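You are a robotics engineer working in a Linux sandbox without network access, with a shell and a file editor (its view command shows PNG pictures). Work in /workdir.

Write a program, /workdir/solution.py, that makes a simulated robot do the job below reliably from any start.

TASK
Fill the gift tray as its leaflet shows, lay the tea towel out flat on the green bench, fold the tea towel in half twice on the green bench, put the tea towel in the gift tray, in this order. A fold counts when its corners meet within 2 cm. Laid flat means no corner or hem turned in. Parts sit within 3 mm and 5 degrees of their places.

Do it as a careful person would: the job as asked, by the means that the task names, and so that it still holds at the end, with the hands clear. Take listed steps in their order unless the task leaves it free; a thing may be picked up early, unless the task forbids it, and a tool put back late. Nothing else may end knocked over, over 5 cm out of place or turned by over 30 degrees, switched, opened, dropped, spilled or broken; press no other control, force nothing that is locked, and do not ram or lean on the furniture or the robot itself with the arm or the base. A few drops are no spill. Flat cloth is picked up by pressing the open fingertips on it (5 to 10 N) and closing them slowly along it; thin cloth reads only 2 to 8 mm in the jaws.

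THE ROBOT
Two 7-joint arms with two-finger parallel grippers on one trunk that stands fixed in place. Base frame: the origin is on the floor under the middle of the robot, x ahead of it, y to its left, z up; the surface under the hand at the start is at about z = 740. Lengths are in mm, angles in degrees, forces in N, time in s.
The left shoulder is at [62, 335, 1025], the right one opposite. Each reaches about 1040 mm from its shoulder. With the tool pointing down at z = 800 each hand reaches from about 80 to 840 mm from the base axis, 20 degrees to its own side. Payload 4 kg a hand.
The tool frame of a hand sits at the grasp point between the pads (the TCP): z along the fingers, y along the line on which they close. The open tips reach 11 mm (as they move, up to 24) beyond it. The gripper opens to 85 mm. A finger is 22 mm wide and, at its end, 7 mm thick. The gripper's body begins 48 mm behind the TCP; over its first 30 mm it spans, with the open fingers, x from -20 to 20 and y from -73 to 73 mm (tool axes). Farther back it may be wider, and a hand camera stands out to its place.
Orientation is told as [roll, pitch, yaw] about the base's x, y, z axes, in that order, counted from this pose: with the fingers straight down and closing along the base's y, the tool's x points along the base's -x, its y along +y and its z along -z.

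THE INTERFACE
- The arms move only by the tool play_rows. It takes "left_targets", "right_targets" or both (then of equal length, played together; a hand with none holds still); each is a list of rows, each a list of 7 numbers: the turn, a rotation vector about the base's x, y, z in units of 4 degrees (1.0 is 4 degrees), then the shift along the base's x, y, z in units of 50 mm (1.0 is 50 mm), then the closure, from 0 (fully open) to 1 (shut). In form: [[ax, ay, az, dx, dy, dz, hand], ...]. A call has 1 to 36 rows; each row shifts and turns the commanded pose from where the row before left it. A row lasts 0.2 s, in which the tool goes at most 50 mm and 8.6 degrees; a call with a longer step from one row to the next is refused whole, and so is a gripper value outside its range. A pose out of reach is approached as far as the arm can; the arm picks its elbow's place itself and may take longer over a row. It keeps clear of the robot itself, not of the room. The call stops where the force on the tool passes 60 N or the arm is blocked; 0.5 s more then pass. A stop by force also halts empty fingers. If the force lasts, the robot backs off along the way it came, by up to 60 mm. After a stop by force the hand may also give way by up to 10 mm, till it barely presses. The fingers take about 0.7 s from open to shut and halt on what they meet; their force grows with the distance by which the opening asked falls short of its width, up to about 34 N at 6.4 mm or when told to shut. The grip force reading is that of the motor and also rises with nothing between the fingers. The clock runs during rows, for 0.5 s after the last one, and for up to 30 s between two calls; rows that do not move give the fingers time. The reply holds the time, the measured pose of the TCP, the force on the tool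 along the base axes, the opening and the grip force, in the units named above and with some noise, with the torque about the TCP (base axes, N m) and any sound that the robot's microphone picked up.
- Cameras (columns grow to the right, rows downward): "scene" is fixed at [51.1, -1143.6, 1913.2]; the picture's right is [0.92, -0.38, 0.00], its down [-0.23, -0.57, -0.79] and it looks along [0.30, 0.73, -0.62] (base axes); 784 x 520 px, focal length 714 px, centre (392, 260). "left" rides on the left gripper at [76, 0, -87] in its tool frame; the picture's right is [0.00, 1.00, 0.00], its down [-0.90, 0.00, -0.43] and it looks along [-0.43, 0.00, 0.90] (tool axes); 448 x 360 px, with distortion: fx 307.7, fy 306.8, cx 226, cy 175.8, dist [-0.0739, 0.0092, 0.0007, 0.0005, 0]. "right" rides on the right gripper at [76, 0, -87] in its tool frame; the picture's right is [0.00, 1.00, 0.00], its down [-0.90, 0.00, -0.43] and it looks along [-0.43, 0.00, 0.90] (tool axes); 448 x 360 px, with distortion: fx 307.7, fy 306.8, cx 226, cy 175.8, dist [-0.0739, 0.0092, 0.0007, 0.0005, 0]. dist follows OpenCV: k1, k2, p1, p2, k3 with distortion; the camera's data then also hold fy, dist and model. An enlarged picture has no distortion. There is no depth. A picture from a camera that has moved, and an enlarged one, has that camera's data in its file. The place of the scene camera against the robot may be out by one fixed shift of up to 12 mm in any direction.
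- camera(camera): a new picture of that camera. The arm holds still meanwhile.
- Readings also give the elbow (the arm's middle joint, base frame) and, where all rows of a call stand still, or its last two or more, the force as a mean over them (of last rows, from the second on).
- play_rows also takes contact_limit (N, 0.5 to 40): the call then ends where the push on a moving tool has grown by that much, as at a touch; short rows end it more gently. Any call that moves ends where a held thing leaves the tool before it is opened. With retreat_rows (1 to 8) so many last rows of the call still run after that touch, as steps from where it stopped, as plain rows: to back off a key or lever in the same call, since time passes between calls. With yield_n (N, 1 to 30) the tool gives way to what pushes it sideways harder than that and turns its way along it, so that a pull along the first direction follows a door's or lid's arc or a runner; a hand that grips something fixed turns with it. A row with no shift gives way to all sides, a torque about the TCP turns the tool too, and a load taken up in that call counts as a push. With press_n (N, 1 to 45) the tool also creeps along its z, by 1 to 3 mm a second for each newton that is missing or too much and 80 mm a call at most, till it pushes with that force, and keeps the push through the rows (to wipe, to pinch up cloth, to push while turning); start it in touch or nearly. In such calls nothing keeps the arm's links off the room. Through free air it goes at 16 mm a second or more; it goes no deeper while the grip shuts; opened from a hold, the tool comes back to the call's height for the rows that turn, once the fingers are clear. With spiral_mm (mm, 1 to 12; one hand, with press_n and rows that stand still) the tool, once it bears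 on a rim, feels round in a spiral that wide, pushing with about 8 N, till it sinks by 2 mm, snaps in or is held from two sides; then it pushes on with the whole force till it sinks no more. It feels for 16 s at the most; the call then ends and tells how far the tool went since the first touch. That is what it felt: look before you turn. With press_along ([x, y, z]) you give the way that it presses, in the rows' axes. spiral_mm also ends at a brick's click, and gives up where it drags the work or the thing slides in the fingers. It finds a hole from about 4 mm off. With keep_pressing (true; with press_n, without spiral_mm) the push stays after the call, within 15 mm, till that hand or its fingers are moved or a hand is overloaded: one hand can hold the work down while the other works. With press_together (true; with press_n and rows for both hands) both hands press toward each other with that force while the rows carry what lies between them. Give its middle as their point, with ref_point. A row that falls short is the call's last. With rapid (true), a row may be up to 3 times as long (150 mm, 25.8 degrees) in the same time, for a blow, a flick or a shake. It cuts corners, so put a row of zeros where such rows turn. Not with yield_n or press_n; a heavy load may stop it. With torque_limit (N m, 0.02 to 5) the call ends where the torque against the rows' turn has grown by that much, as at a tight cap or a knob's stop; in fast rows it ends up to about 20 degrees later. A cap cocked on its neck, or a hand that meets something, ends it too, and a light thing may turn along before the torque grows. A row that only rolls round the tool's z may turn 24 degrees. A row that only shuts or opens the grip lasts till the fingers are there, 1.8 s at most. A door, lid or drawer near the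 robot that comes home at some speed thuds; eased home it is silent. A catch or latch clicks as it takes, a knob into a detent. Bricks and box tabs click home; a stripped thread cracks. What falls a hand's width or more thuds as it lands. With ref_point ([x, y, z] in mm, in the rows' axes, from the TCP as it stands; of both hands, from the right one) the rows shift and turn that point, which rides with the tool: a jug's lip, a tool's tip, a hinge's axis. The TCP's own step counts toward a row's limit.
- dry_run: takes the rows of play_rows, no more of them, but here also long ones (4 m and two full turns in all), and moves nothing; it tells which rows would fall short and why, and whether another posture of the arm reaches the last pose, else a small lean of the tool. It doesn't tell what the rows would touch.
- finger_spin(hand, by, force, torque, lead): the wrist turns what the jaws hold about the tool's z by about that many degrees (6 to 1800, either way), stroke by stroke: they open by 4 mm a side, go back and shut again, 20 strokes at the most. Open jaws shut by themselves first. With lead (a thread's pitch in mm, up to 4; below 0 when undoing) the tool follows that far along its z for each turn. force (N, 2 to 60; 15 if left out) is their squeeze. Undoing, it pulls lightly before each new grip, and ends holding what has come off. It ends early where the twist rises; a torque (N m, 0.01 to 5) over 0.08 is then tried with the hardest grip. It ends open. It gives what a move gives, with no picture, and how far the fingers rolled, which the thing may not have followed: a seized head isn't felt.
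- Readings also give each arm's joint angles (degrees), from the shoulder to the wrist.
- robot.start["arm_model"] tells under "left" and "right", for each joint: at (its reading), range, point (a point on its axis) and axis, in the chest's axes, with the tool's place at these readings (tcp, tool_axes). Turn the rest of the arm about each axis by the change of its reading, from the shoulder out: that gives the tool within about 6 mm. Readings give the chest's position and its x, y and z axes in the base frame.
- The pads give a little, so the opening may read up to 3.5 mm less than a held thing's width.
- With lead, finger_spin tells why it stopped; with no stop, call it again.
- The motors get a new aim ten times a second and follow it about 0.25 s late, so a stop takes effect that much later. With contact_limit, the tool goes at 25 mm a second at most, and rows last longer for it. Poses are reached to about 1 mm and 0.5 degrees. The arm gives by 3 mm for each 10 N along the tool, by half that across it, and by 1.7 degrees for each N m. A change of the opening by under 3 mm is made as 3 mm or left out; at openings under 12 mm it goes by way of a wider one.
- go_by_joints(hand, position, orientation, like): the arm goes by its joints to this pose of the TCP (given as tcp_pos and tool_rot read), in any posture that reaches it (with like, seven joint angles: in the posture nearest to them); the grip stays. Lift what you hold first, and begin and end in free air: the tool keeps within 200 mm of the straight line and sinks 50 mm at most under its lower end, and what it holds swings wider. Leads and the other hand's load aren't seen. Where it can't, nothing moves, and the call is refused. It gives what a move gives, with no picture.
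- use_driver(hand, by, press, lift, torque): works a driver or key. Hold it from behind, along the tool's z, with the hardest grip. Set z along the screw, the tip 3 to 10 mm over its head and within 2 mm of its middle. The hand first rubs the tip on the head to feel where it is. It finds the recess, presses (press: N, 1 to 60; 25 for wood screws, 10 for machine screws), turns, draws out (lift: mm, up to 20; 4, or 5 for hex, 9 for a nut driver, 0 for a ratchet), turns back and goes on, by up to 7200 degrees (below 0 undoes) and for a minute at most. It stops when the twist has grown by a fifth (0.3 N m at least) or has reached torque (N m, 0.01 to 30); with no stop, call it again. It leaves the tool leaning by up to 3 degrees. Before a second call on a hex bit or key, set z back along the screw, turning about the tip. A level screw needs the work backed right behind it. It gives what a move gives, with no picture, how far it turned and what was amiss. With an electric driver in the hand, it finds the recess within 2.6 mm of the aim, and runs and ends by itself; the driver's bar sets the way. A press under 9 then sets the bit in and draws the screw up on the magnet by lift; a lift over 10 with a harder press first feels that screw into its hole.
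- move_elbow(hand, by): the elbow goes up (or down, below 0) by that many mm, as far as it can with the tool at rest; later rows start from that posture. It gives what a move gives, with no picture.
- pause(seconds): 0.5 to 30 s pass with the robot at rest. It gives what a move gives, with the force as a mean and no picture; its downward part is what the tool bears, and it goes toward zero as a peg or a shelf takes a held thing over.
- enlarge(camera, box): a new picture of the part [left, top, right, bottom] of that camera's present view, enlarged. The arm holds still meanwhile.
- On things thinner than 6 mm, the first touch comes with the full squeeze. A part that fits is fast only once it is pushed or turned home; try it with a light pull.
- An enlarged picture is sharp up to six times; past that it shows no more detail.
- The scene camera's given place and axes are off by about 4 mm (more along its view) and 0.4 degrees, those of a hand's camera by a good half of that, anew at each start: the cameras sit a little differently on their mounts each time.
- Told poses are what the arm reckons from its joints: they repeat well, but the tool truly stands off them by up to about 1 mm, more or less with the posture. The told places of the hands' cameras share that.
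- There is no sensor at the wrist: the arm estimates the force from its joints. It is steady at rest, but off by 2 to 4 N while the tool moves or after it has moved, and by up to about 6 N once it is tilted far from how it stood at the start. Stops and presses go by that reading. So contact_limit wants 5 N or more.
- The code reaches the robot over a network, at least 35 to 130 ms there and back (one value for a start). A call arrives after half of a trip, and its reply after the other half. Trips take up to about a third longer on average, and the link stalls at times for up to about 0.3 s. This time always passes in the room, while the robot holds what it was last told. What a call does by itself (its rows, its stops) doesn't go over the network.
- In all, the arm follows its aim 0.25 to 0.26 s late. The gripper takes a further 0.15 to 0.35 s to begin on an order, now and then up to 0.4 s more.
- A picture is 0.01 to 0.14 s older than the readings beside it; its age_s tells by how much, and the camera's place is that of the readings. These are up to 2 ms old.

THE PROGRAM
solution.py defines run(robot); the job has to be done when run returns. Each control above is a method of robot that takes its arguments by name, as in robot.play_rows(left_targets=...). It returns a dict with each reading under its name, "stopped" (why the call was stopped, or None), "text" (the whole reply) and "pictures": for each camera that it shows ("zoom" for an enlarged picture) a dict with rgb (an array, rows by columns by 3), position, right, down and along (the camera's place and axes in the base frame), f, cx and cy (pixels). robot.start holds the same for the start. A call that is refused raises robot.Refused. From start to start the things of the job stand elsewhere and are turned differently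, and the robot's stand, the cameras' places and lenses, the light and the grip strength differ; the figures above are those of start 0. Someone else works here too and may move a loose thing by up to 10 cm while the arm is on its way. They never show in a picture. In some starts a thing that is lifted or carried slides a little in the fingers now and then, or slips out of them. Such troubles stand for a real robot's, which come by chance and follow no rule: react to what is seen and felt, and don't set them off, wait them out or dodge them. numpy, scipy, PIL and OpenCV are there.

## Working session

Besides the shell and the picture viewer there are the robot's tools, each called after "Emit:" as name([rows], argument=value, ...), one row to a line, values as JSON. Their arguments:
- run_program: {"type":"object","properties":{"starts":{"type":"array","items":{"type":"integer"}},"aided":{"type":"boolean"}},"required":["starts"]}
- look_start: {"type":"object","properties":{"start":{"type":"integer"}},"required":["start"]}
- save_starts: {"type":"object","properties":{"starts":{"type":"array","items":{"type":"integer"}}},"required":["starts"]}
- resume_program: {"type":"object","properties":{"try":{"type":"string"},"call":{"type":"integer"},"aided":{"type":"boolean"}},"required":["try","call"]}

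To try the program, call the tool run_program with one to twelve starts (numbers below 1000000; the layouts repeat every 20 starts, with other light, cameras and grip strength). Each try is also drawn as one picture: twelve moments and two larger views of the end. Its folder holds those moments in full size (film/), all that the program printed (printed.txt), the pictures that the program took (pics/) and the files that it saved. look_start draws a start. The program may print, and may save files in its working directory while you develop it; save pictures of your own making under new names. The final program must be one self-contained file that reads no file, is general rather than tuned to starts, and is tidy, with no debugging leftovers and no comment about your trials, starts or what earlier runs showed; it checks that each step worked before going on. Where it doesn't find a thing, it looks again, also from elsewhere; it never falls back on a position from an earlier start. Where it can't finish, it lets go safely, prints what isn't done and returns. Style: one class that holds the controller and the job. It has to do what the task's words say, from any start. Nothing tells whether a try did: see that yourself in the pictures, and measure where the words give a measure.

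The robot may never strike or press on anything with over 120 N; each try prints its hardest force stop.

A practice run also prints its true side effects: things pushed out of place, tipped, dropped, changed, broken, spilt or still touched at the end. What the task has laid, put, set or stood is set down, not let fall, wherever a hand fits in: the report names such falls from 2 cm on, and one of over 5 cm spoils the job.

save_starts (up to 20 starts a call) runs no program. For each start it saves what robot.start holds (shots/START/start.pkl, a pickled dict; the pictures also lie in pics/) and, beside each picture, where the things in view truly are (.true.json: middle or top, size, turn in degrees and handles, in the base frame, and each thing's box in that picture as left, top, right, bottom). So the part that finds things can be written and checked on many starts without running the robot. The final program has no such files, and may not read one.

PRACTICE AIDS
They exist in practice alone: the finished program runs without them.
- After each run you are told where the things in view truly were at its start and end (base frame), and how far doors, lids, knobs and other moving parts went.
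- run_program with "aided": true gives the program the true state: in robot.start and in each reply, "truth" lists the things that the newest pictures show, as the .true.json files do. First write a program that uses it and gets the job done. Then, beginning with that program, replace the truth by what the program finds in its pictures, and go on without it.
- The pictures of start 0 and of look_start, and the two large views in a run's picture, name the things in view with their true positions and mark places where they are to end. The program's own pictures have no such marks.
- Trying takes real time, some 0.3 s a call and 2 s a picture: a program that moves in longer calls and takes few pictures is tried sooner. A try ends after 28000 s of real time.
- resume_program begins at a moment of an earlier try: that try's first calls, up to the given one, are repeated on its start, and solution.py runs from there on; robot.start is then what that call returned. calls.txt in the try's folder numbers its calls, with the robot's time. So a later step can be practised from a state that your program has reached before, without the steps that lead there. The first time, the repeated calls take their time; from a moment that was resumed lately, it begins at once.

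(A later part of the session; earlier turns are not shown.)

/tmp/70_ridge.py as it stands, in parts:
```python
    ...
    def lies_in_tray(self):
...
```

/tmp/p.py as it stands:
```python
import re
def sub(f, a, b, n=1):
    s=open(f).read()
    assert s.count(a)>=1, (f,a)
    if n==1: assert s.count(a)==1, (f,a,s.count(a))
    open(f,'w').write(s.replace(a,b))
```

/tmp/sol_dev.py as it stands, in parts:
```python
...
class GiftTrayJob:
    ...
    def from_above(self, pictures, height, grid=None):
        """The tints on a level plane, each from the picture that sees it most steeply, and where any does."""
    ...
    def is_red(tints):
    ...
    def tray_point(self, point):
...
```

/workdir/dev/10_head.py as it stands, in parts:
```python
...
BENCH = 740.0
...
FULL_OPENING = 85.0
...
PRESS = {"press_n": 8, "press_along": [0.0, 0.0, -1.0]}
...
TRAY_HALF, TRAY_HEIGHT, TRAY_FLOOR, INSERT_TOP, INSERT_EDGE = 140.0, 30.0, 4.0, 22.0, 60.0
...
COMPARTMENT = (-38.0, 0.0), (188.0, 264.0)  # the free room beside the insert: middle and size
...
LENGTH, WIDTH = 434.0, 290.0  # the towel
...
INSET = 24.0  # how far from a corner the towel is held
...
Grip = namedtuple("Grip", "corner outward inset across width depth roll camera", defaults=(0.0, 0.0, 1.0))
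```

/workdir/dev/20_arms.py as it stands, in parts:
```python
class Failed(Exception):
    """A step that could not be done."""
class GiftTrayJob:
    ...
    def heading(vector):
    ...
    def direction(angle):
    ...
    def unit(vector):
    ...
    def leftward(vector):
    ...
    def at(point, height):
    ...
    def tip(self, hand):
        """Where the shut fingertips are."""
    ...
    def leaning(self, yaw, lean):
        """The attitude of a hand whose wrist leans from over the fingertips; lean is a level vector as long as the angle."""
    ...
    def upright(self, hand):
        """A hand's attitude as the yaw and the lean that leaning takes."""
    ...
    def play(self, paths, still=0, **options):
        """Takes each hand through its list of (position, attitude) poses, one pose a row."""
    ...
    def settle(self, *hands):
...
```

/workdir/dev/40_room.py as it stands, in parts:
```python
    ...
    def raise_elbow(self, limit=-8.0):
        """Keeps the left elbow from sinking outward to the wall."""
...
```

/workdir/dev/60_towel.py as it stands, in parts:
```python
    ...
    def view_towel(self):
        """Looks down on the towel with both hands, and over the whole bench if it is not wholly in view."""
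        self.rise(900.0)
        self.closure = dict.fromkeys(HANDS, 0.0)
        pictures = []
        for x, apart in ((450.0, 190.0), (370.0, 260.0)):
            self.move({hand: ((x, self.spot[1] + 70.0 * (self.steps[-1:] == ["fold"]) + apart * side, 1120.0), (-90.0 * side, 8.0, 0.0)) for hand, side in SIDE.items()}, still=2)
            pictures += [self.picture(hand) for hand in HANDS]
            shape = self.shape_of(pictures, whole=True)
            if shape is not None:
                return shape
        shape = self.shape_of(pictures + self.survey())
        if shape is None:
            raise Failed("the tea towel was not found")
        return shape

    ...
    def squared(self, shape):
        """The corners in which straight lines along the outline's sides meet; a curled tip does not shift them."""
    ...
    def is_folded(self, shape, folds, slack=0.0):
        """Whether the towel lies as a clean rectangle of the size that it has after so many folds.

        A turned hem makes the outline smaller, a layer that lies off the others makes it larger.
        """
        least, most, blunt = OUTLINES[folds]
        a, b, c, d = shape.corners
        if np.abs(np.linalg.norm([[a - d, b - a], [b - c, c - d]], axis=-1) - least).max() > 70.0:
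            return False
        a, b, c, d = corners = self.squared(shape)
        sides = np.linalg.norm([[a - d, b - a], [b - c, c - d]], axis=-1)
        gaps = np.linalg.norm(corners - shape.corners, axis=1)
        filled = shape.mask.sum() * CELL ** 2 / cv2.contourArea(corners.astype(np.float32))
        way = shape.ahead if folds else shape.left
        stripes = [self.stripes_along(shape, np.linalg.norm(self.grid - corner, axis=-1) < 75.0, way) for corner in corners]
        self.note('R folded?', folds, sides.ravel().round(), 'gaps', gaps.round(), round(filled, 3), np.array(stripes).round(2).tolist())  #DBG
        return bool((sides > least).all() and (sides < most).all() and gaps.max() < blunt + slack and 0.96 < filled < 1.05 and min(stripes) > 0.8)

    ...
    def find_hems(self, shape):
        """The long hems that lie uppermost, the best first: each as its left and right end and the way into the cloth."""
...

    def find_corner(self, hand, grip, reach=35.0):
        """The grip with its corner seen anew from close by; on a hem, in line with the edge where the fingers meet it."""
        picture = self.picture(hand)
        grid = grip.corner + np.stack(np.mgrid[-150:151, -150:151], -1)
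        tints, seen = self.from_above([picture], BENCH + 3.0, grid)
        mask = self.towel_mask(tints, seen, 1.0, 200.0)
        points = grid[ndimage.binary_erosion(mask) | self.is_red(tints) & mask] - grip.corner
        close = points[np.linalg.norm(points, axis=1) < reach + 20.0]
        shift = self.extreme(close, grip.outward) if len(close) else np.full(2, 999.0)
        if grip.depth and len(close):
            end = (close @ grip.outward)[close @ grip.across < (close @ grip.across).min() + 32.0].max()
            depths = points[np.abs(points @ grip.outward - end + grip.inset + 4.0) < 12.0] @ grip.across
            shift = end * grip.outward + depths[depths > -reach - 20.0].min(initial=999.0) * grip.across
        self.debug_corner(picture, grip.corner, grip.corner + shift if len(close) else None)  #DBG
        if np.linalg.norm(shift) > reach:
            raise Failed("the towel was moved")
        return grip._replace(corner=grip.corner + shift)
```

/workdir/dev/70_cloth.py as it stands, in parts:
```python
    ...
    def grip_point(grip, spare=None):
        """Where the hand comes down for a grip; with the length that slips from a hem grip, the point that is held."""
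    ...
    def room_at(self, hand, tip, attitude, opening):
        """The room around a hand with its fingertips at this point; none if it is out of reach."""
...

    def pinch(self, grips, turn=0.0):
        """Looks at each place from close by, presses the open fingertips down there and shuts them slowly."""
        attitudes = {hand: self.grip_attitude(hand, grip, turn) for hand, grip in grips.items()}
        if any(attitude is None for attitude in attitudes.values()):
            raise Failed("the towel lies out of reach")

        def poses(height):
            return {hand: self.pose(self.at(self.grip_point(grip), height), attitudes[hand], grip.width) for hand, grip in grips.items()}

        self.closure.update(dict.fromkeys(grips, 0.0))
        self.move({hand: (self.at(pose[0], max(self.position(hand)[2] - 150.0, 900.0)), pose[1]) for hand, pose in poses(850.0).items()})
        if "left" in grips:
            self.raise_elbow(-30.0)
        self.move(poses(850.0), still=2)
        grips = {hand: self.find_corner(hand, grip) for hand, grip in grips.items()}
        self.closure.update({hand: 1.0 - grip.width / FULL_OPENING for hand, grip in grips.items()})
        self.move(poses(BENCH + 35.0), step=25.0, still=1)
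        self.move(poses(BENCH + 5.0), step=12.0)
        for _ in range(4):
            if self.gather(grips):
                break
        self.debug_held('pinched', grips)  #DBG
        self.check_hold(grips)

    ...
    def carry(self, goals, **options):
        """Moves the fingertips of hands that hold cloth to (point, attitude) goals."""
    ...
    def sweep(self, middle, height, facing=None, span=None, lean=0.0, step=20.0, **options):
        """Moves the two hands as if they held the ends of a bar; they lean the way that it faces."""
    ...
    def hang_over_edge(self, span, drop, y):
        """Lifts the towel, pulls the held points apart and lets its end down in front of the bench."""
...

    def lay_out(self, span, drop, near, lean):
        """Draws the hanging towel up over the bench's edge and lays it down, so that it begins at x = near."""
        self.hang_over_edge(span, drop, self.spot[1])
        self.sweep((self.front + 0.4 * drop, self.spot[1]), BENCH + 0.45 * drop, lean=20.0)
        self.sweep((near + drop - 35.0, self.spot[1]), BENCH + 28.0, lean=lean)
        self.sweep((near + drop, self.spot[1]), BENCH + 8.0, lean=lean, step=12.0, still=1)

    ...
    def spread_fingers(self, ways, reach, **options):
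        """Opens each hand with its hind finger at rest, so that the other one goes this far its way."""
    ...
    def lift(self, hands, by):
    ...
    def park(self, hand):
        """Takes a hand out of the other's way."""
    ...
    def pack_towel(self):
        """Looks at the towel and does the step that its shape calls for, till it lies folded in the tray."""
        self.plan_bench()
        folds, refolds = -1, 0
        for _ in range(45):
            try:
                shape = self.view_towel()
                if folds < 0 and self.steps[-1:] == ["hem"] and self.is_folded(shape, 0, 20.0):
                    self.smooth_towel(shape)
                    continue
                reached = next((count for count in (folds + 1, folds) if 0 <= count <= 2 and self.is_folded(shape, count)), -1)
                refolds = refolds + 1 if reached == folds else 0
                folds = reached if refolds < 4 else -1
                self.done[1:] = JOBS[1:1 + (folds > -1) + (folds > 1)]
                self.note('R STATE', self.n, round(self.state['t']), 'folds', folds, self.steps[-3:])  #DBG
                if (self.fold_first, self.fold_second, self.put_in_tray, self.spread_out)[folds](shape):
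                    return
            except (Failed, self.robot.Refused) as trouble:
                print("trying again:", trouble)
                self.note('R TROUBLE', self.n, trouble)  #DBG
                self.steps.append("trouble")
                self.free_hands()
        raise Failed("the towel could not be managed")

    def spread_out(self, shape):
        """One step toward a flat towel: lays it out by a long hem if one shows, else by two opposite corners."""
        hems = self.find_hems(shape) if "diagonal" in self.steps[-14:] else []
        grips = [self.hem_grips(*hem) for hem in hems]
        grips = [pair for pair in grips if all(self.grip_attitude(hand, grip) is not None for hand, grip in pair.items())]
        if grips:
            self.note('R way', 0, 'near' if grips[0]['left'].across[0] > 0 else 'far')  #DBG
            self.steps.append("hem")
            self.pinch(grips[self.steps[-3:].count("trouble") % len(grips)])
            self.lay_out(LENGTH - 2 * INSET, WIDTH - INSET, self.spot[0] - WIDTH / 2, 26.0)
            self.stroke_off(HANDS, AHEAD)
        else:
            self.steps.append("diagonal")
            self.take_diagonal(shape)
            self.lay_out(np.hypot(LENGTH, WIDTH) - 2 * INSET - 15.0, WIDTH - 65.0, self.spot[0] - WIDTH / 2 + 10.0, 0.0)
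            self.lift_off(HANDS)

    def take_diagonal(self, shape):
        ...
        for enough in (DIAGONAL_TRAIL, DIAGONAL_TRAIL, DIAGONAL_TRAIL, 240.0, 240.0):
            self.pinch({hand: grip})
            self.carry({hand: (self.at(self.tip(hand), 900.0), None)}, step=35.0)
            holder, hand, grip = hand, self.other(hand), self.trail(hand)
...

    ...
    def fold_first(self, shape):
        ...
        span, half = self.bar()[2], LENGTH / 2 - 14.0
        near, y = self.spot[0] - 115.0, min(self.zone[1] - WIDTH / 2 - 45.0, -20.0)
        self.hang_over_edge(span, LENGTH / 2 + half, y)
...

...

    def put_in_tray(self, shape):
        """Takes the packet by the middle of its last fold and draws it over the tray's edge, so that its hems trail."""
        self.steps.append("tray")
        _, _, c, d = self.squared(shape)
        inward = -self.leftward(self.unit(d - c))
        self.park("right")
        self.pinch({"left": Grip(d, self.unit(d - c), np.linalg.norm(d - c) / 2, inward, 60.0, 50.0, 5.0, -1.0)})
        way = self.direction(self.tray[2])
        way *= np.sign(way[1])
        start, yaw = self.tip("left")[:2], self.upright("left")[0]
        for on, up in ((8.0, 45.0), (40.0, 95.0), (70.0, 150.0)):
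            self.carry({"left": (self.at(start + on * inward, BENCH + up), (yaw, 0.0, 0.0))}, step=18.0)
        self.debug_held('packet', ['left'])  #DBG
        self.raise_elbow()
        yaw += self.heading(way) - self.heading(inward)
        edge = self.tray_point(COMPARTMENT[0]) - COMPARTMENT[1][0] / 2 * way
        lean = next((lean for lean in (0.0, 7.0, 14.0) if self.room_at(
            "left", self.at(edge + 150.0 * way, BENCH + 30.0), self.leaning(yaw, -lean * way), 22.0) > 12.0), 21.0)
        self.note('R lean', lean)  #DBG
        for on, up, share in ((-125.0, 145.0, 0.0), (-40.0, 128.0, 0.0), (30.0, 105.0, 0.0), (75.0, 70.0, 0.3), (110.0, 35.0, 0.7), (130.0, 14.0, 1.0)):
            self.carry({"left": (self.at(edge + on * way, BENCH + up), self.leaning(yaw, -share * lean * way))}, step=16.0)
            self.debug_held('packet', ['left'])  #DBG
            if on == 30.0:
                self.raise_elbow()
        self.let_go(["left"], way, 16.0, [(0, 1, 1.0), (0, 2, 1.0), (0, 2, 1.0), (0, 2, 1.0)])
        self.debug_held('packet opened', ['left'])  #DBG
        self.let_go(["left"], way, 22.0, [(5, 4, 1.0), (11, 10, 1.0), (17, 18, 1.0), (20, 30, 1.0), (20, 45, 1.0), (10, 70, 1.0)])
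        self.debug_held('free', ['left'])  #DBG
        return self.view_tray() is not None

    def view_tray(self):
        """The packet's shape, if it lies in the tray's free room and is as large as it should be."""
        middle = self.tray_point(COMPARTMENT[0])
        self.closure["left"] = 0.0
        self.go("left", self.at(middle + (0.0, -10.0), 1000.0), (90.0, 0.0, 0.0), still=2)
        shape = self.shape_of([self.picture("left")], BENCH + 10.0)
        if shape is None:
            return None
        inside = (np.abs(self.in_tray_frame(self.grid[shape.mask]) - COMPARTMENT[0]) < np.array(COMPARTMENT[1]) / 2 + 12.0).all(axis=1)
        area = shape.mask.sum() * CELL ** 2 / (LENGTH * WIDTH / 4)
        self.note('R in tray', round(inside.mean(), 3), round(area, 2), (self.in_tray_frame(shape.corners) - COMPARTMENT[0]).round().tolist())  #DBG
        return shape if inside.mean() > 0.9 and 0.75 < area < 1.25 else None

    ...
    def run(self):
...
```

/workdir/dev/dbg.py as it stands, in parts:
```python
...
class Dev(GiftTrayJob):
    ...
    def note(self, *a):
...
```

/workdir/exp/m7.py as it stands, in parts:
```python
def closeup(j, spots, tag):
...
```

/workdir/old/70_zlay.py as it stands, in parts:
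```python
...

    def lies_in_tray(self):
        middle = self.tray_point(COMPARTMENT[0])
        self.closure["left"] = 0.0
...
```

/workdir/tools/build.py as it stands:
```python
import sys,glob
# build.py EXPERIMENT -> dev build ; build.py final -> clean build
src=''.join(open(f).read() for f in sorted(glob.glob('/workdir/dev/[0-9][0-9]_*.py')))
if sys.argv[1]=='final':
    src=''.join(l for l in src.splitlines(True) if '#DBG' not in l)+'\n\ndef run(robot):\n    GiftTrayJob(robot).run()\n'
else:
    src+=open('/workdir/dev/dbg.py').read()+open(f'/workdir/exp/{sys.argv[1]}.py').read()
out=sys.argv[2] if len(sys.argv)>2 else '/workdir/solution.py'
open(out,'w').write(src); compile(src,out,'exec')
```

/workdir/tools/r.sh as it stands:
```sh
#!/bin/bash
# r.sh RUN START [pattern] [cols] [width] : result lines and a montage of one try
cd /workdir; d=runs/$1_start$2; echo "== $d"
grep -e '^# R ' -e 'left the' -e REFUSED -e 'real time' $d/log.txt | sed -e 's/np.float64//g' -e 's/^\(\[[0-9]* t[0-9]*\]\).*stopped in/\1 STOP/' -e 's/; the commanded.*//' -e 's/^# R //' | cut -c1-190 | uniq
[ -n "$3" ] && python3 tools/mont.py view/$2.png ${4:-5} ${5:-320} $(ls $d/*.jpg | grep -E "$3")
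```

```bash
cd /workdir; python3 - <<'E'
exec(open('/tmp/p.py').read())
f='dev/70_cloth.py'
s=open(f).read()
i=s.index('    def put_in_tray'); k=s.index('    def view_tray')
s=s[:i]+'''    def put_in_tray(self, shape):
        """Takes the packet by all four layers of its near side, and lays it down in the free room like a card."""
        self.steps.append("tray")
        a, _, _, d = corners = self.squared(shape)
        inward = -self.leftward(self.unit(a - d))
        grip = Grip(a, self.unit(a - d), 45.0, inward, 82.0, 72.0, 4.0, -1.0)
        self.park("right")
        self.pinch({"left": grip})
        start, yaw, length = self.tip("left")[:2], self.upright("left")[0], LENGTH / 2 - grip.depth + 2.0

        def swing(foot, way, floor, stops):
            for angle, lean in stops:
                out, up = (length - 4.0) * self.direction(angle)
                self.carry({"left": (self.at(foot - out * way, floor + up), self.leaning(yaw, lean * way))}, step=18.0)

        def unhand(foot, way, floor):
            self.carry({"left": (self.at(foot - length * way, floor + 8.0), self.leaning(yaw, 0.0 * way))}, step=12.0, still=1)
            self.play({"left": []}, still=3, **PRESS)
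            self.debug_held('down', ['left'])  #DBG
            self.spread_fingers({"left": -way}, FULL_OPENING, **PRESS)
            self.lift(["left"], 60.0)
            self.debug_held('free', ['left'])  #DBG

        foot = start + length * inward
        swing(foot, inward, BENCH + 4.0, ((22.0, 0.0), (45.0, 0.0)))
        if self.cloth_at("left", start + 25.0 * grip.outward - 8.0 * inward):
            swing(foot, inward, BENCH + 4.0, ((22.0, 0.0),))
            unhand(foot, inward, BENCH)
            raise Failed("a layer of the towel stayed behind")
        self.carry({"left": (self.at(foot - 30.0 * inward, BENCH + length + 115.0), self.leaning(yaw, 15.0 * inward))}, step=22.0, still=2)
        self.debug_held('packet', ['left'])  #DBG
        self.raise_elbow()
        along = self.direction(self.tray[2] + 90.0)
        along *= np.sign(along[0])
        aside = (self.grip_point(grip) - corners.mean(axis=0)) @ grip.outward
        foot = self.tray_point(COMPARTMENT[0]) + aside * self.leftward(along) + (LENGTH / 4 + 12.0) * along
        yaw += self.heading(along) - self.heading(inward)
        self.carry({"left": (self.at(foot - 15.0 * along, BENCH + length + 115.0), self.leaning(yaw, 10.0 * along))}, step=25.0)
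        self.raise_elbow()
        self.carry({"left": (self.at(foot - 15.0 * along, BENCH + length + 25.0), None)}, step=20.0, still=3)
        swing(foot, along, BENCH + TRAY_FLOOR + 3.0, ((76.0, 10.0), (58.0, 10.0), (35.0, 8.0), (15.0, 4.0)))
        unhand(foot, along, BENCH + TRAY_FLOOR)
        return self.lies_in_tray()

    def cloth_at(self, hand, point):
        """Whether a hand's camera sees cloth on the bench around a point."""
        self.settle(hand)
        picture = self.picture(hand)
        tints, seen = self.from_above([picture], BENCH + 3.0, point + np.stack(np.mgrid[-15:16, -15:16], -1))
        self.debug_corner(picture, point, None); self.note('R behind', round(self.is_red(tints).mean(), 2), round(seen.mean(), 2), self.true_line())  #DBG
        return self.is_red(tints).mean() > 0.25

'''+s[k:]
open(f,'w').write(s)
sub(f,'''    def view_tray(self):
        """The packet's shape, if it lies in the tray's free room and is as large as it should be."""''','''    def lies_in_tray(self):
        """Whether the packet lies in the tray's free room and is as large as it should be."""''')
sub(f,'''        if shape is None:
            return None
        inside''','''        if shape is None:
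            return False
        inside''')
sub(f,'''        return shape if inside.mean() > 0.9 and 0.75 < area < 1.25 else None''','''        return inside.mean() > 0.9 and 0.75 < area < 1.25''')
sub(f,'''    def pinch(self, grips, turn=0.0):''','''    def pinch(self, grips, turn=0.0, reach=35.0):''')
sub(f,'''        grips = {hand: self.find_corner(hand, grip) for hand, grip in grips.items()}
''','''        grips = {hand: self.find_corner(hand, grip, reach) for hand, grip in grips.items()}
        if min(self.room_at(hand, self.at(self.grip_point(grip), BENCH + 6.0), attitudes[hand], grip.width) for hand, grip in grips.items()) <= 0.0:
            raise Failed("there is no room for the fingers")
''')
sub(f,'''    def lay_out(self, span, drop, near, lean):
        """Draws the hanging towel up over the bench's edge and lays it down, so that it begins at x = near."""
        self.hang_over_edge(span, drop, self.spot[1])
        self.sweep((self.front + 0.4 * drop, self.spot[1]), BENCH + 0.45 * drop, lean=20.0)
        self.sweep((near + drop - 35.0, self.spot[1]), BENCH + 28.0, lean=lean)
        self.sweep((near + drop, self.spot[1]), BENCH + 8.0, lean=lean, step=12.0, still=1)''','''    def lay_out(self, span, drop, near, y, lean):
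        """Draws the hanging towel up over the bench's edge and lays it down, so that it begins at x = near."""
        self.hang_over_edge(span, drop, y)
        self.sweep((self.front + 0.4 * drop, y), BENCH + 0.45 * drop, lean=20.0)
        self.sweep((near + drop - 35.0, y), BENCH + 28.0, lean=lean)
        self.sweep((near + drop, y), BENCH + 8.0, lean=lean, step=12.0, still=1)''')
sub(f,'''        hems = self.find_hems(shape) if "diagonal" in self.steps[-14:] else []''','''        troubles = self.steps[-6:].count("trouble")
        hems = self.find_hems(shape) if "diagonal" in self.steps[-14:] and troubles < 3 else []''')
sub(f,'''            self.pinch(grips[self.steps[-3:].count("trouble") % len(grips)])
            self.lay_out(LENGTH - 2 * INSET, WIDTH - INSET, self.spot[0] - WIDTH / 2, 26.0)''','''            self.pinch(grips[troubles // 2 % len(grips)], reach=65.0)
            self.lay_out(LENGTH - 2 * INSET, WIDTH - INSET, self.spot[0] - WIDTH / 2, self.spot[1], 26.0)''')
sub(f,'''self.spot[0] - WIDTH / 2 + 10.0, 0.0)''','''self.spot[0] - WIDTH / 2 + 10.0, np.mean(self.zone), 0.0)''')
sub(f,'''            self.pinch({hand: grip})
            self.carry({hand: (self.at(self.tip(hand), 900.0)''','''            self.pinch({hand: grip}, reach=55.0)
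            self.carry({hand: (self.at(self.tip(hand), 900.0)''')
sub(f,'''                self.pinch({hand: grip})
                self.carry({hand: (self.tip(hand) + (0.0''','''                self.pinch({hand: grip}, reach=55.0)
                self.carry({hand: (self.tip(hand) + (0.0''')
sub(f,'''        near, y = self.spot[0] - 115.0, min(self.zone[1] - WIDTH / 2 - 45.0, -20.0)''','''        near, y = max(self.spot[0] - 75.0, self.front + 110.0), min(self.zone[1] - WIDTH / 2 - 65.0, -30.0)''')
sub('dev/60_towel.py','''return bool((sides > least).all() and''','''return bool((sides > np.array(least) - slack).all() and''')
sub('dev/60_towel.py','''    def find_corner(self, hand, grip, reach=35.0):''','''    def find_corner(self, hand, grip, reach):''')
sub(f,'''self.is_folded(shape, 0, 20.0):''','''self.is_folded(shape, 0, 18.0):''')
E
cat > exp/all.py <<'E'
def experiment(j):
    real=j.view_towel; n=[0]
    class Stop(Exception): pass
    def view():
        n[0]+=1
        if time.time()-j.t0>3000: raise Stop()
        shape=real()
        if j.steps[-1:]==['fold']:
            a,b,c,d=j.squared(shape)
            if np.linalg.norm(a-d)>240 and np.linalg.norm(a-b)<260: closeup(j,{'left':(j.at(a+(14,-14),744),-65.0),'right':(j.at(d+(14,14),744),65.0)},'half')
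            elif np.linalg.norm(a-d)<200:
                j.park('right'); closeup(j,{'left':(j.at(a+(14,-14),748),-65.0)},'quarter')
        return shape
    j.view_towel=view
    try: j.run()
    except Stop: pass
    j.note('R END',j.true_line())
E
python3 tools/build.py all; python3 tools/check.py | grep -v 'unused local'; grep -n "def room_at" -A5 dev/70_cloth.py
```

```text
undefined attrs {'shots', '__dict__'}
unused methods set()
unused attrs {'quick', 'variant'}
undefined closeup view
unused globals {'json'}
22:    def room_at(self, hand, tip, attitude, opening):
23-        """The room around a hand with its fingertips at this point; none if it is out of reach."""
24-        position, attitude = self.pose(tip, attitude, opening)
25-        return self.clearance(self.obstacles(tip, towel=False), position, attitude, opening) * self.reaches(hand, position, attitude)
26-
27-    def grip_attitude(self, hand, grip, turn=0.0):
```

```bash
cd /workdir; sed -n '1,13p' exp/m7.py >> dev/dbg.py; tail -15 dev/dbg.py | cut -c1-120; cat > exp/m9.py <<'E'
def experiment(j):
    j.quick('7'); j.steps.append('fold')
    shape=j.view_towel(); j.is_folded(shape,2)
    j.put_in_tray(shape)
E
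python3 tools/build.py m9; python3 tools/check.py | grep -v 'unused local'
```

```text
        self.refind(); self.plan_bench(); pickle.dump(({k: getattr(self, k) for k in keys}, {h: self.robot.start['pictur
Dev.quick = _quick
def closeup(j, spots, tag):
    goals={}
    for hand,(point,yaw) in spots.items():
        att=np.array([yaw,-9.5,0.0]); lens=j.lens(hand,np.zeros(3),j.axes_of(att))
        goals[hand]=(point-180.0*lens['along']-lens['position'],att); j.closure[hand]=0.0
    j.move({h:(j.at(p,880.0),a) for h,(p,a) in goals.items()}); j.move(goals,still=2)
    for hand,(point,yaw) in spots.items():
        p=j.picture(hand,point,55.0)
        j.dump(tag,({k:v for k,v in p.items() if k not in ('tint','free')},dict(j.truth),j.bench_tint,point)); j.k-=1
        im=p['rgb'].copy(); t=j.truth.get('tea towel')
        for c in (t['own_corners'] if t else []):
            cv2.circle(im,tuple(int(v) for v in np.clip(j.project(p,np.array(c,float)),-999,999)),2,(255,255,0),1)
        j.show(tag,im)
undefined attrs {'__dict__', 'shots'}
unused methods {'run'}
unused attrs {'variant'}
unused globals {'closeup', 'json'}
```

Emit:
resume_program(try="079_start7", call=406, aided=true)

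```text
start 7: the program ran to its end; ended at 550 s after 24 calls; force stops 0; side effects: none; picture: runs/085_start7/film.png
truly, at the start (base frame, mm): gift tray middle [419.0, 304.0, 755.0], turned -96.0 degrees; candle tin middle [538.0, 96.0, 761.0], turned -69.0 degrees; match jar middle [608.0, 135.0, 769.0], turned -74.0 degrees; beeswax votive middle [452.0, 69.0, 765.0], turned 117.0 degrees; tin lid middle [286.0, 15.0, 746.0], turned -87.0 degrees; jar cork middle [370.0, 39.0, 751.0], turned 32.0 degrees; tea towel middle [380.0, -123.0, 761.0], its own corners [[476.0, -21.0, 751.0], [485.0, -76.0, 746.0], [312.0, -248.0, 741.0], [407.0, -42.0, 762.0]], 21% lying open; green bench top [588.0, -244.0, 740.0], turned -90.0 degrees; gift tray top [422.0, 342.0, 744.0], turned -96.0 degrees; gift tray leaflet middle [761.0, 136.0, 873.0], turned -94.0 degrees
truly, at the end (base frame, mm): gift tray middle [419.0, 304.0, 755.0], turned -96.0 degrees; candle tin middle [491.0, 201.0, 769.0], turned -69.0 degrees; match jar middle [406.0, 209.0, 777.0], turned -74.0 degrees; beeswax votive middle [325.0, 217.0, 773.0], turned 117.0 degrees; tin lid middle [491.0, 201.0, 787.0], turned -87.0 degrees; tea towel middle [393.0, 76.0, 746.0], its own corners [[298.0, 150.0, 741.0], [311.0, 158.0, 751.0], [306.0, 154.0, 741.0], [299.0, 140.0, 743.0]], 26% lying open; yellow t-shirt middle [472.0, -568.0, 775.0], its own corners (two of the hem, then the upper outer ends) [[392.0, -564.0, 743.0], [468.0, -546.0, 742.0], [490.0, -667.0, 741.0], [412.0, -496.0, 743.0]], the middle of its top edge [565.0, -621.0, 742.0], 17% lying open; folded yellow t-shirt middle [460.0, -835.0, 771.0], turned -89.0 degrees; folded yellow t-shirt middle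 [457.0, -832.0, 750.0], turned -91.0 degrees; gift tray leaflet middle [761.0, 136.0, 873.0], turned -94.0 degrees
CRASH     try: experiment(j)
         ~~~~~~~~~~^^^
  File "solution.py", line 1571, in experiment
    j.put_in_tray(shape)
    ~~~~~~~~~~~~~^^^^^^^
  File "solution.py", line 1383, in put_in_tray
    raise Failed("a layer of the towel stayed behind")
<run_path>.Failed: a layer of the towel stayed behind
```

```bash
cd /workdir; tools/r.sh 085 7 'pinched|packet|shape|free|down|corner' 4 400
```

```text
== runs/085_start7
view TRUE [[292,150,750],[302,151,750],[290,150,741],[293,143,750]] open 0.27 top 763 d [10,12,7,15,9,12]
folded? 2 [150. 214. 147. 218.] gaps [7. 2. 2. 1.] 1.02 [0.99, 0.99, 1.0, 1.0]
pinched 13 [13.7] [[350, 106, 743]] TRUE [[341,143,752],[342,144,759],[344,145,743],[341,137,755]] open 0.23 top 775 d [7,15,7,16,10,8]
behind 0.71 1.0 TRUE [[386,139,855],[388,140,861],[387,142,842],[386,133,858]] open 0.17 top 877 d [6,18,7,19,13,8]
down 21 [12.8] [[350, 105, 747]] TRUE [[338,141,758],[338,143,760],[342,142,743],[339,135,761]] open 0.22 top 786 d [3,20,7,17,16,8]
free 24 [85.2] [[314, 109, 785]] TRUE [[298,150,741],[311,158,751],[306,154,741],[299,140,743]] open 0.26 top 765 d [18,16,10,12,9,23]
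# real time 117
```

View /workdir/view/7.png

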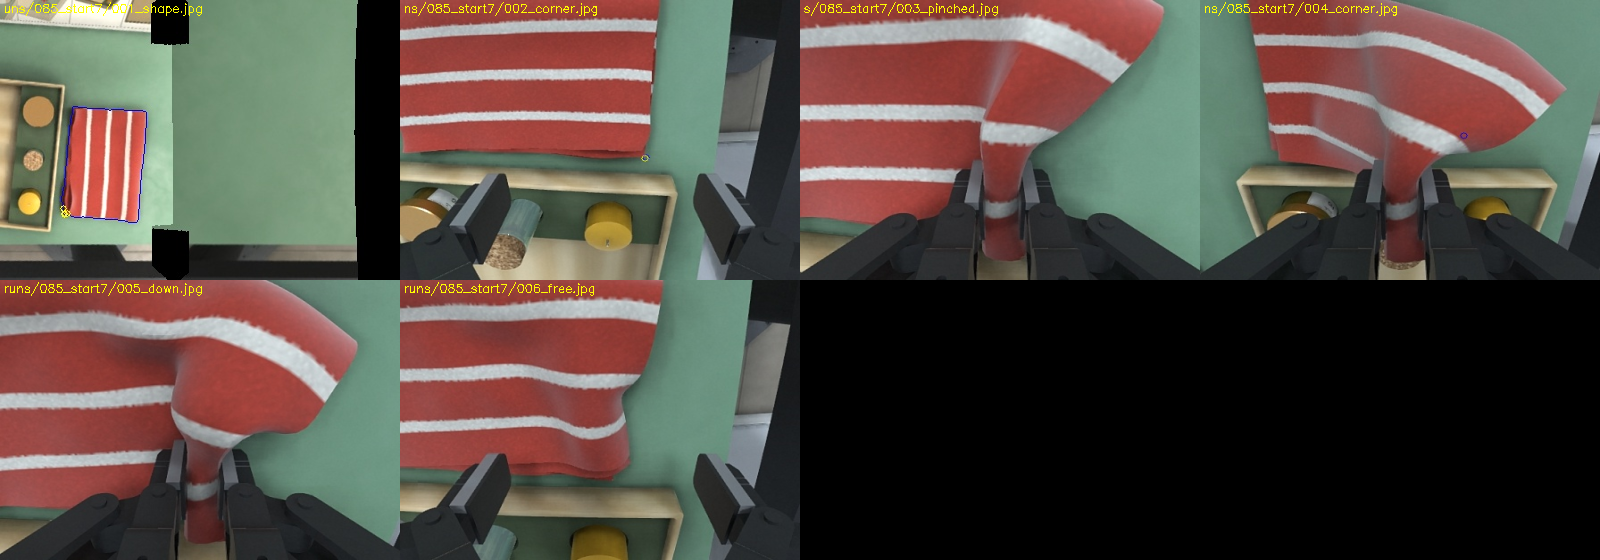

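```bash
cd /workdir; python3 - <<'E'
exec(open('/tmp/p.py').read())
f='dev/70_cloth.py'
sub(f,'''        swing(foot, inward, BENCH + 4.0, ((22.0, 0.0), (45.0, 0.0)))
        if self.cloth_at("left", start + 25.0 * grip.outward - 8.0 * inward):
            swing(foot, inward, BENCH + 4.0, ((22.0, 0.0),))
            unhand(foot, inward, BENCH)
            raise Failed("a layer of the towel stayed behind")
''','''        for on, up in ((5.0, 35.0), (25.0, 48.0)):
            self.carry({"left": (self.at(start + on * inward, BENCH + up), (yaw, 0.0, 0.0))}, step=15.0)
        if self.cloth_at("left", start + 30.0 * grip.outward - 5.0 * inward):
            unhand(foot, inward, BENCH)
            raise Failed("a layer of the towel stayed behind")
        swing(foot, inward, BENCH + 4.0, ((50.0, 10.0),))
''')
sub(f,"np.mgrid[-15:16, -15:16]","np.mgrid[-9:10, -11:12]")
sub(f,"82.0, 72.0, 4.0, -1.0)\n","82.0, 72.0, 4.0, -1.0)\n        grip = getattr(self, 'other_grip', lambda g: g)(grip)  #DBG\n")
E
cat > exp/m9.py <<'E'
def experiment(j):
    j.quick('7'); j.steps.append('fold')
    shape=j.view_towel(); j.is_folded(shape,2)
    j.other_grip=lambda g: g._replace(width=60.0,depth=50.0,roll=3.0)
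    try: j.put_in_tray(shape); return
    except Failed as e: j.note('R TROUBLE',e)
    del j.other_grip
    j.steps.append('fold'); shape=j.view_towel(); j.is_folded(shape,2)
    j.put_in_tray(shape)
E
python3 tools/build.py m9; python3 tools/check.py | grep -v 'unused local'
```

```text
undefined attrs {'__dict__', 'shots'}
unused methods {'run'}
unused attrs {'variant', 'other_grip'}
unused globals {'closeup', 'json'}
```

Emit:
resume_program(try="079_start7", call=406, aided=true)

```text
start 7: the program ran to its end; ended at 566 s after 36 calls; force stops 0; side effects: none; picture: runs/086_start7/film.png
truly, at the start (base frame, mm): gift tray middle [419.0, 304.0, 755.0], turned -96.0 degrees; candle tin middle [538.0, 96.0, 761.0], turned -69.0 degrees; match jar middle [608.0, 135.0, 769.0], turned -74.0 degrees; beeswax votive middle [452.0, 69.0, 765.0], turned 117.0 degrees; tin lid middle [286.0, 15.0, 746.0], turned -87.0 degrees; jar cork middle [370.0, 39.0, 751.0], turned 32.0 degrees; tea towel middle [380.0, -123.0, 761.0], its own corners [[476.0, -21.0, 751.0], [485.0, -76.0, 746.0], [312.0, -248.0, 741.0], [407.0, -42.0, 762.0]], 21% lying open; green bench top [588.0, -244.0, 740.0], turned -90.0 degrees; gift tray top [422.0, 342.0, 744.0], turned -96.0 degrees; gift tray leaflet middle [761.0, 136.0, 873.0], turned -94.0 degrees
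truly, at the end (base frame, mm): gift tray middle [411.0, 305.0, 755.0], turned -94.0 degrees; candle tin middle [486.0, 203.0, 769.0], turned -68.0 degrees; match jar middle [400.0, 210.0, 777.0], turned -73.0 degrees; beeswax votive middle [319.0, 216.0, 773.0], turned 118.0 degrees; tin lid middle [486.0, 203.0, 787.0], turned -85.0 degrees; jar cork middle [400.0, 210.0, 808.0], turned 33.0 degrees; tea towel middle [431.0, 347.0, 755.0], its own corners [[336.0, 416.0, 754.0], [338.0, 421.0, 758.0], [461.0, 354.0, 745.0], [337.0, 412.0, 754.0]], 25% lying open; gift tray top [414.0, 343.0, 744.0], turned -94.0 degrees; yellow t-shirt middle [472.0, -568.0, 775.0], its own corners (two of the hem, then the upper outer ends) [[392.0, -564.0, 743.0], [468.0, -546.0, 742.0], [490.0, -667.0, 741.0], [412.0, -496.0, 743.0]], the middle of its top edge [565.0, -621.0, 742.0], 17% lying open; folded yellow t-shirt middle [460.0, -835.0, 771.0], turned -89.0 degrees; folded yellow t-shirt middle [457.0, -832.0, 750.0], turned -91.0 degrees; gift tray leaflet middle [761.0, 136.0, 873.0], turned -94.0 degrees
```

```bash
cd /workdir; tools/r.sh 086 7 'pinched|packet|shape|free|down|corner' 5 380
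```

```text
== runs/086_start7
view TRUE [[292,150,750],[302,151,750],[290,150,741],[293,143,750]] open 0.27 top 763 d [10,12,7,15,9,12]
folded? 2 [150. 214. 147. 218.] gaps [7. 2. 2. 1.] 1.02 [0.99, 0.99, 1.0, 1.0]
pinched 13 [5.5] [[332, 107, 745]] TRUE [[315,134,753],[322,135,755],[301,156,741],[328,139,766]] open 0.24 top 778 d [7,41,19,33,29,13]
behind 0.11 0.29 TRUE [[346,116,799],[346,126,796],[297,162,742],[349,133,810]] open 0.24 top 820 d [10,90,20,81,88,16]
packet 20 [4.8] [[470, 95, 1023]] TRUE [[462,106,1037],[462,116,1035],[410,102,857],[468,123,1048]] open 0.13 top 1054 d [10,201,21,186,187,16]
down 31 [4.8] [[380, 377, 749]] TRUE [[364,393,758],[366,399,757],[470,352,745],[372,406,771]] open 0.22 top 782 d [6,115,20,115,114,17]
free 34 [84.8] [[339, 381, 786]] TRUE [[336,416,754],[338,421,758],[461,354,745],[337,412,754]] open 0.25 top 775 d [7,137,4,141,140,10]
view TRUE [[336,416,754],[338,421,758],[461,354,745],[337,412,754]] open 0.25 top 775 d [7,137,4,141,140,10]
in tray 1.0 1.06 [[-77.0, -95.0], [-100.0, 95.0], [47.0, 116.0], [62.0, -99.0]]
# real time 262
```

View /workdir/view/7.png

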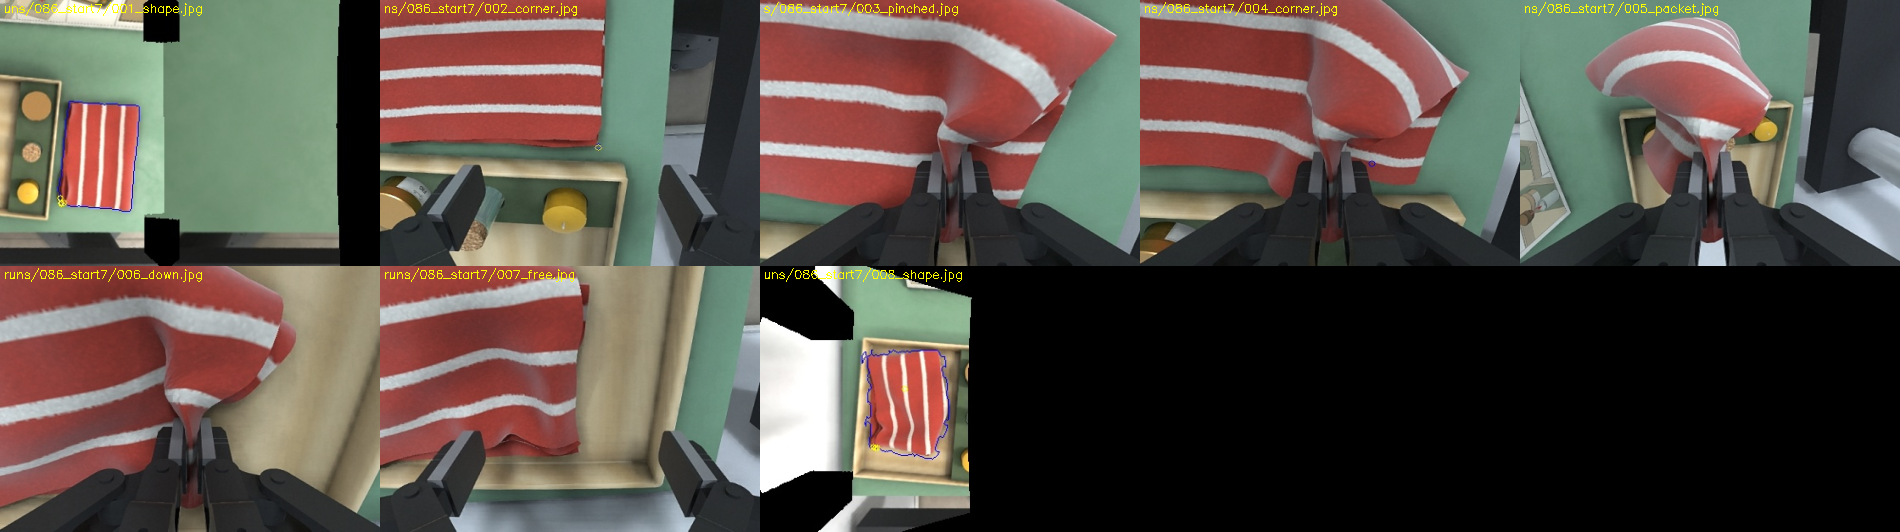

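```bash
cd /workdir; python3 - <<'E'
exec(open('/tmp/p.py').read())
f='dev/70_cloth.py'
sub(f,"start + 30.0 * grip.outward - 5.0 * inward","start + 30.0 * grip.outward - 15.0 * inward")
sub(f,"np.mgrid[-9:10, -11:12]","np.mgrid[-14:15, -14:15]")
sub(f,"        grip = getattr(self, 'other_grip', lambda g: g)(grip)  #DBG\n","")
sub(f,"round(self.is_red(tints).mean(), 2), round(seen.mean(), 2)","self.is_red(tints).sum(), seen.sum()")
sub(f,"return self.is_red(tints).mean() > 0.25","return self.is_red(tints).sum() > 70")
E
python3 tools/build.py all; python3 tools/check.py | grep -v 'unused local'
```

```text
undefined attrs {'__dict__', 'shots'}
unused methods set()
unused attrs {'variant', 'quick'}
unused globals {'json'}
```

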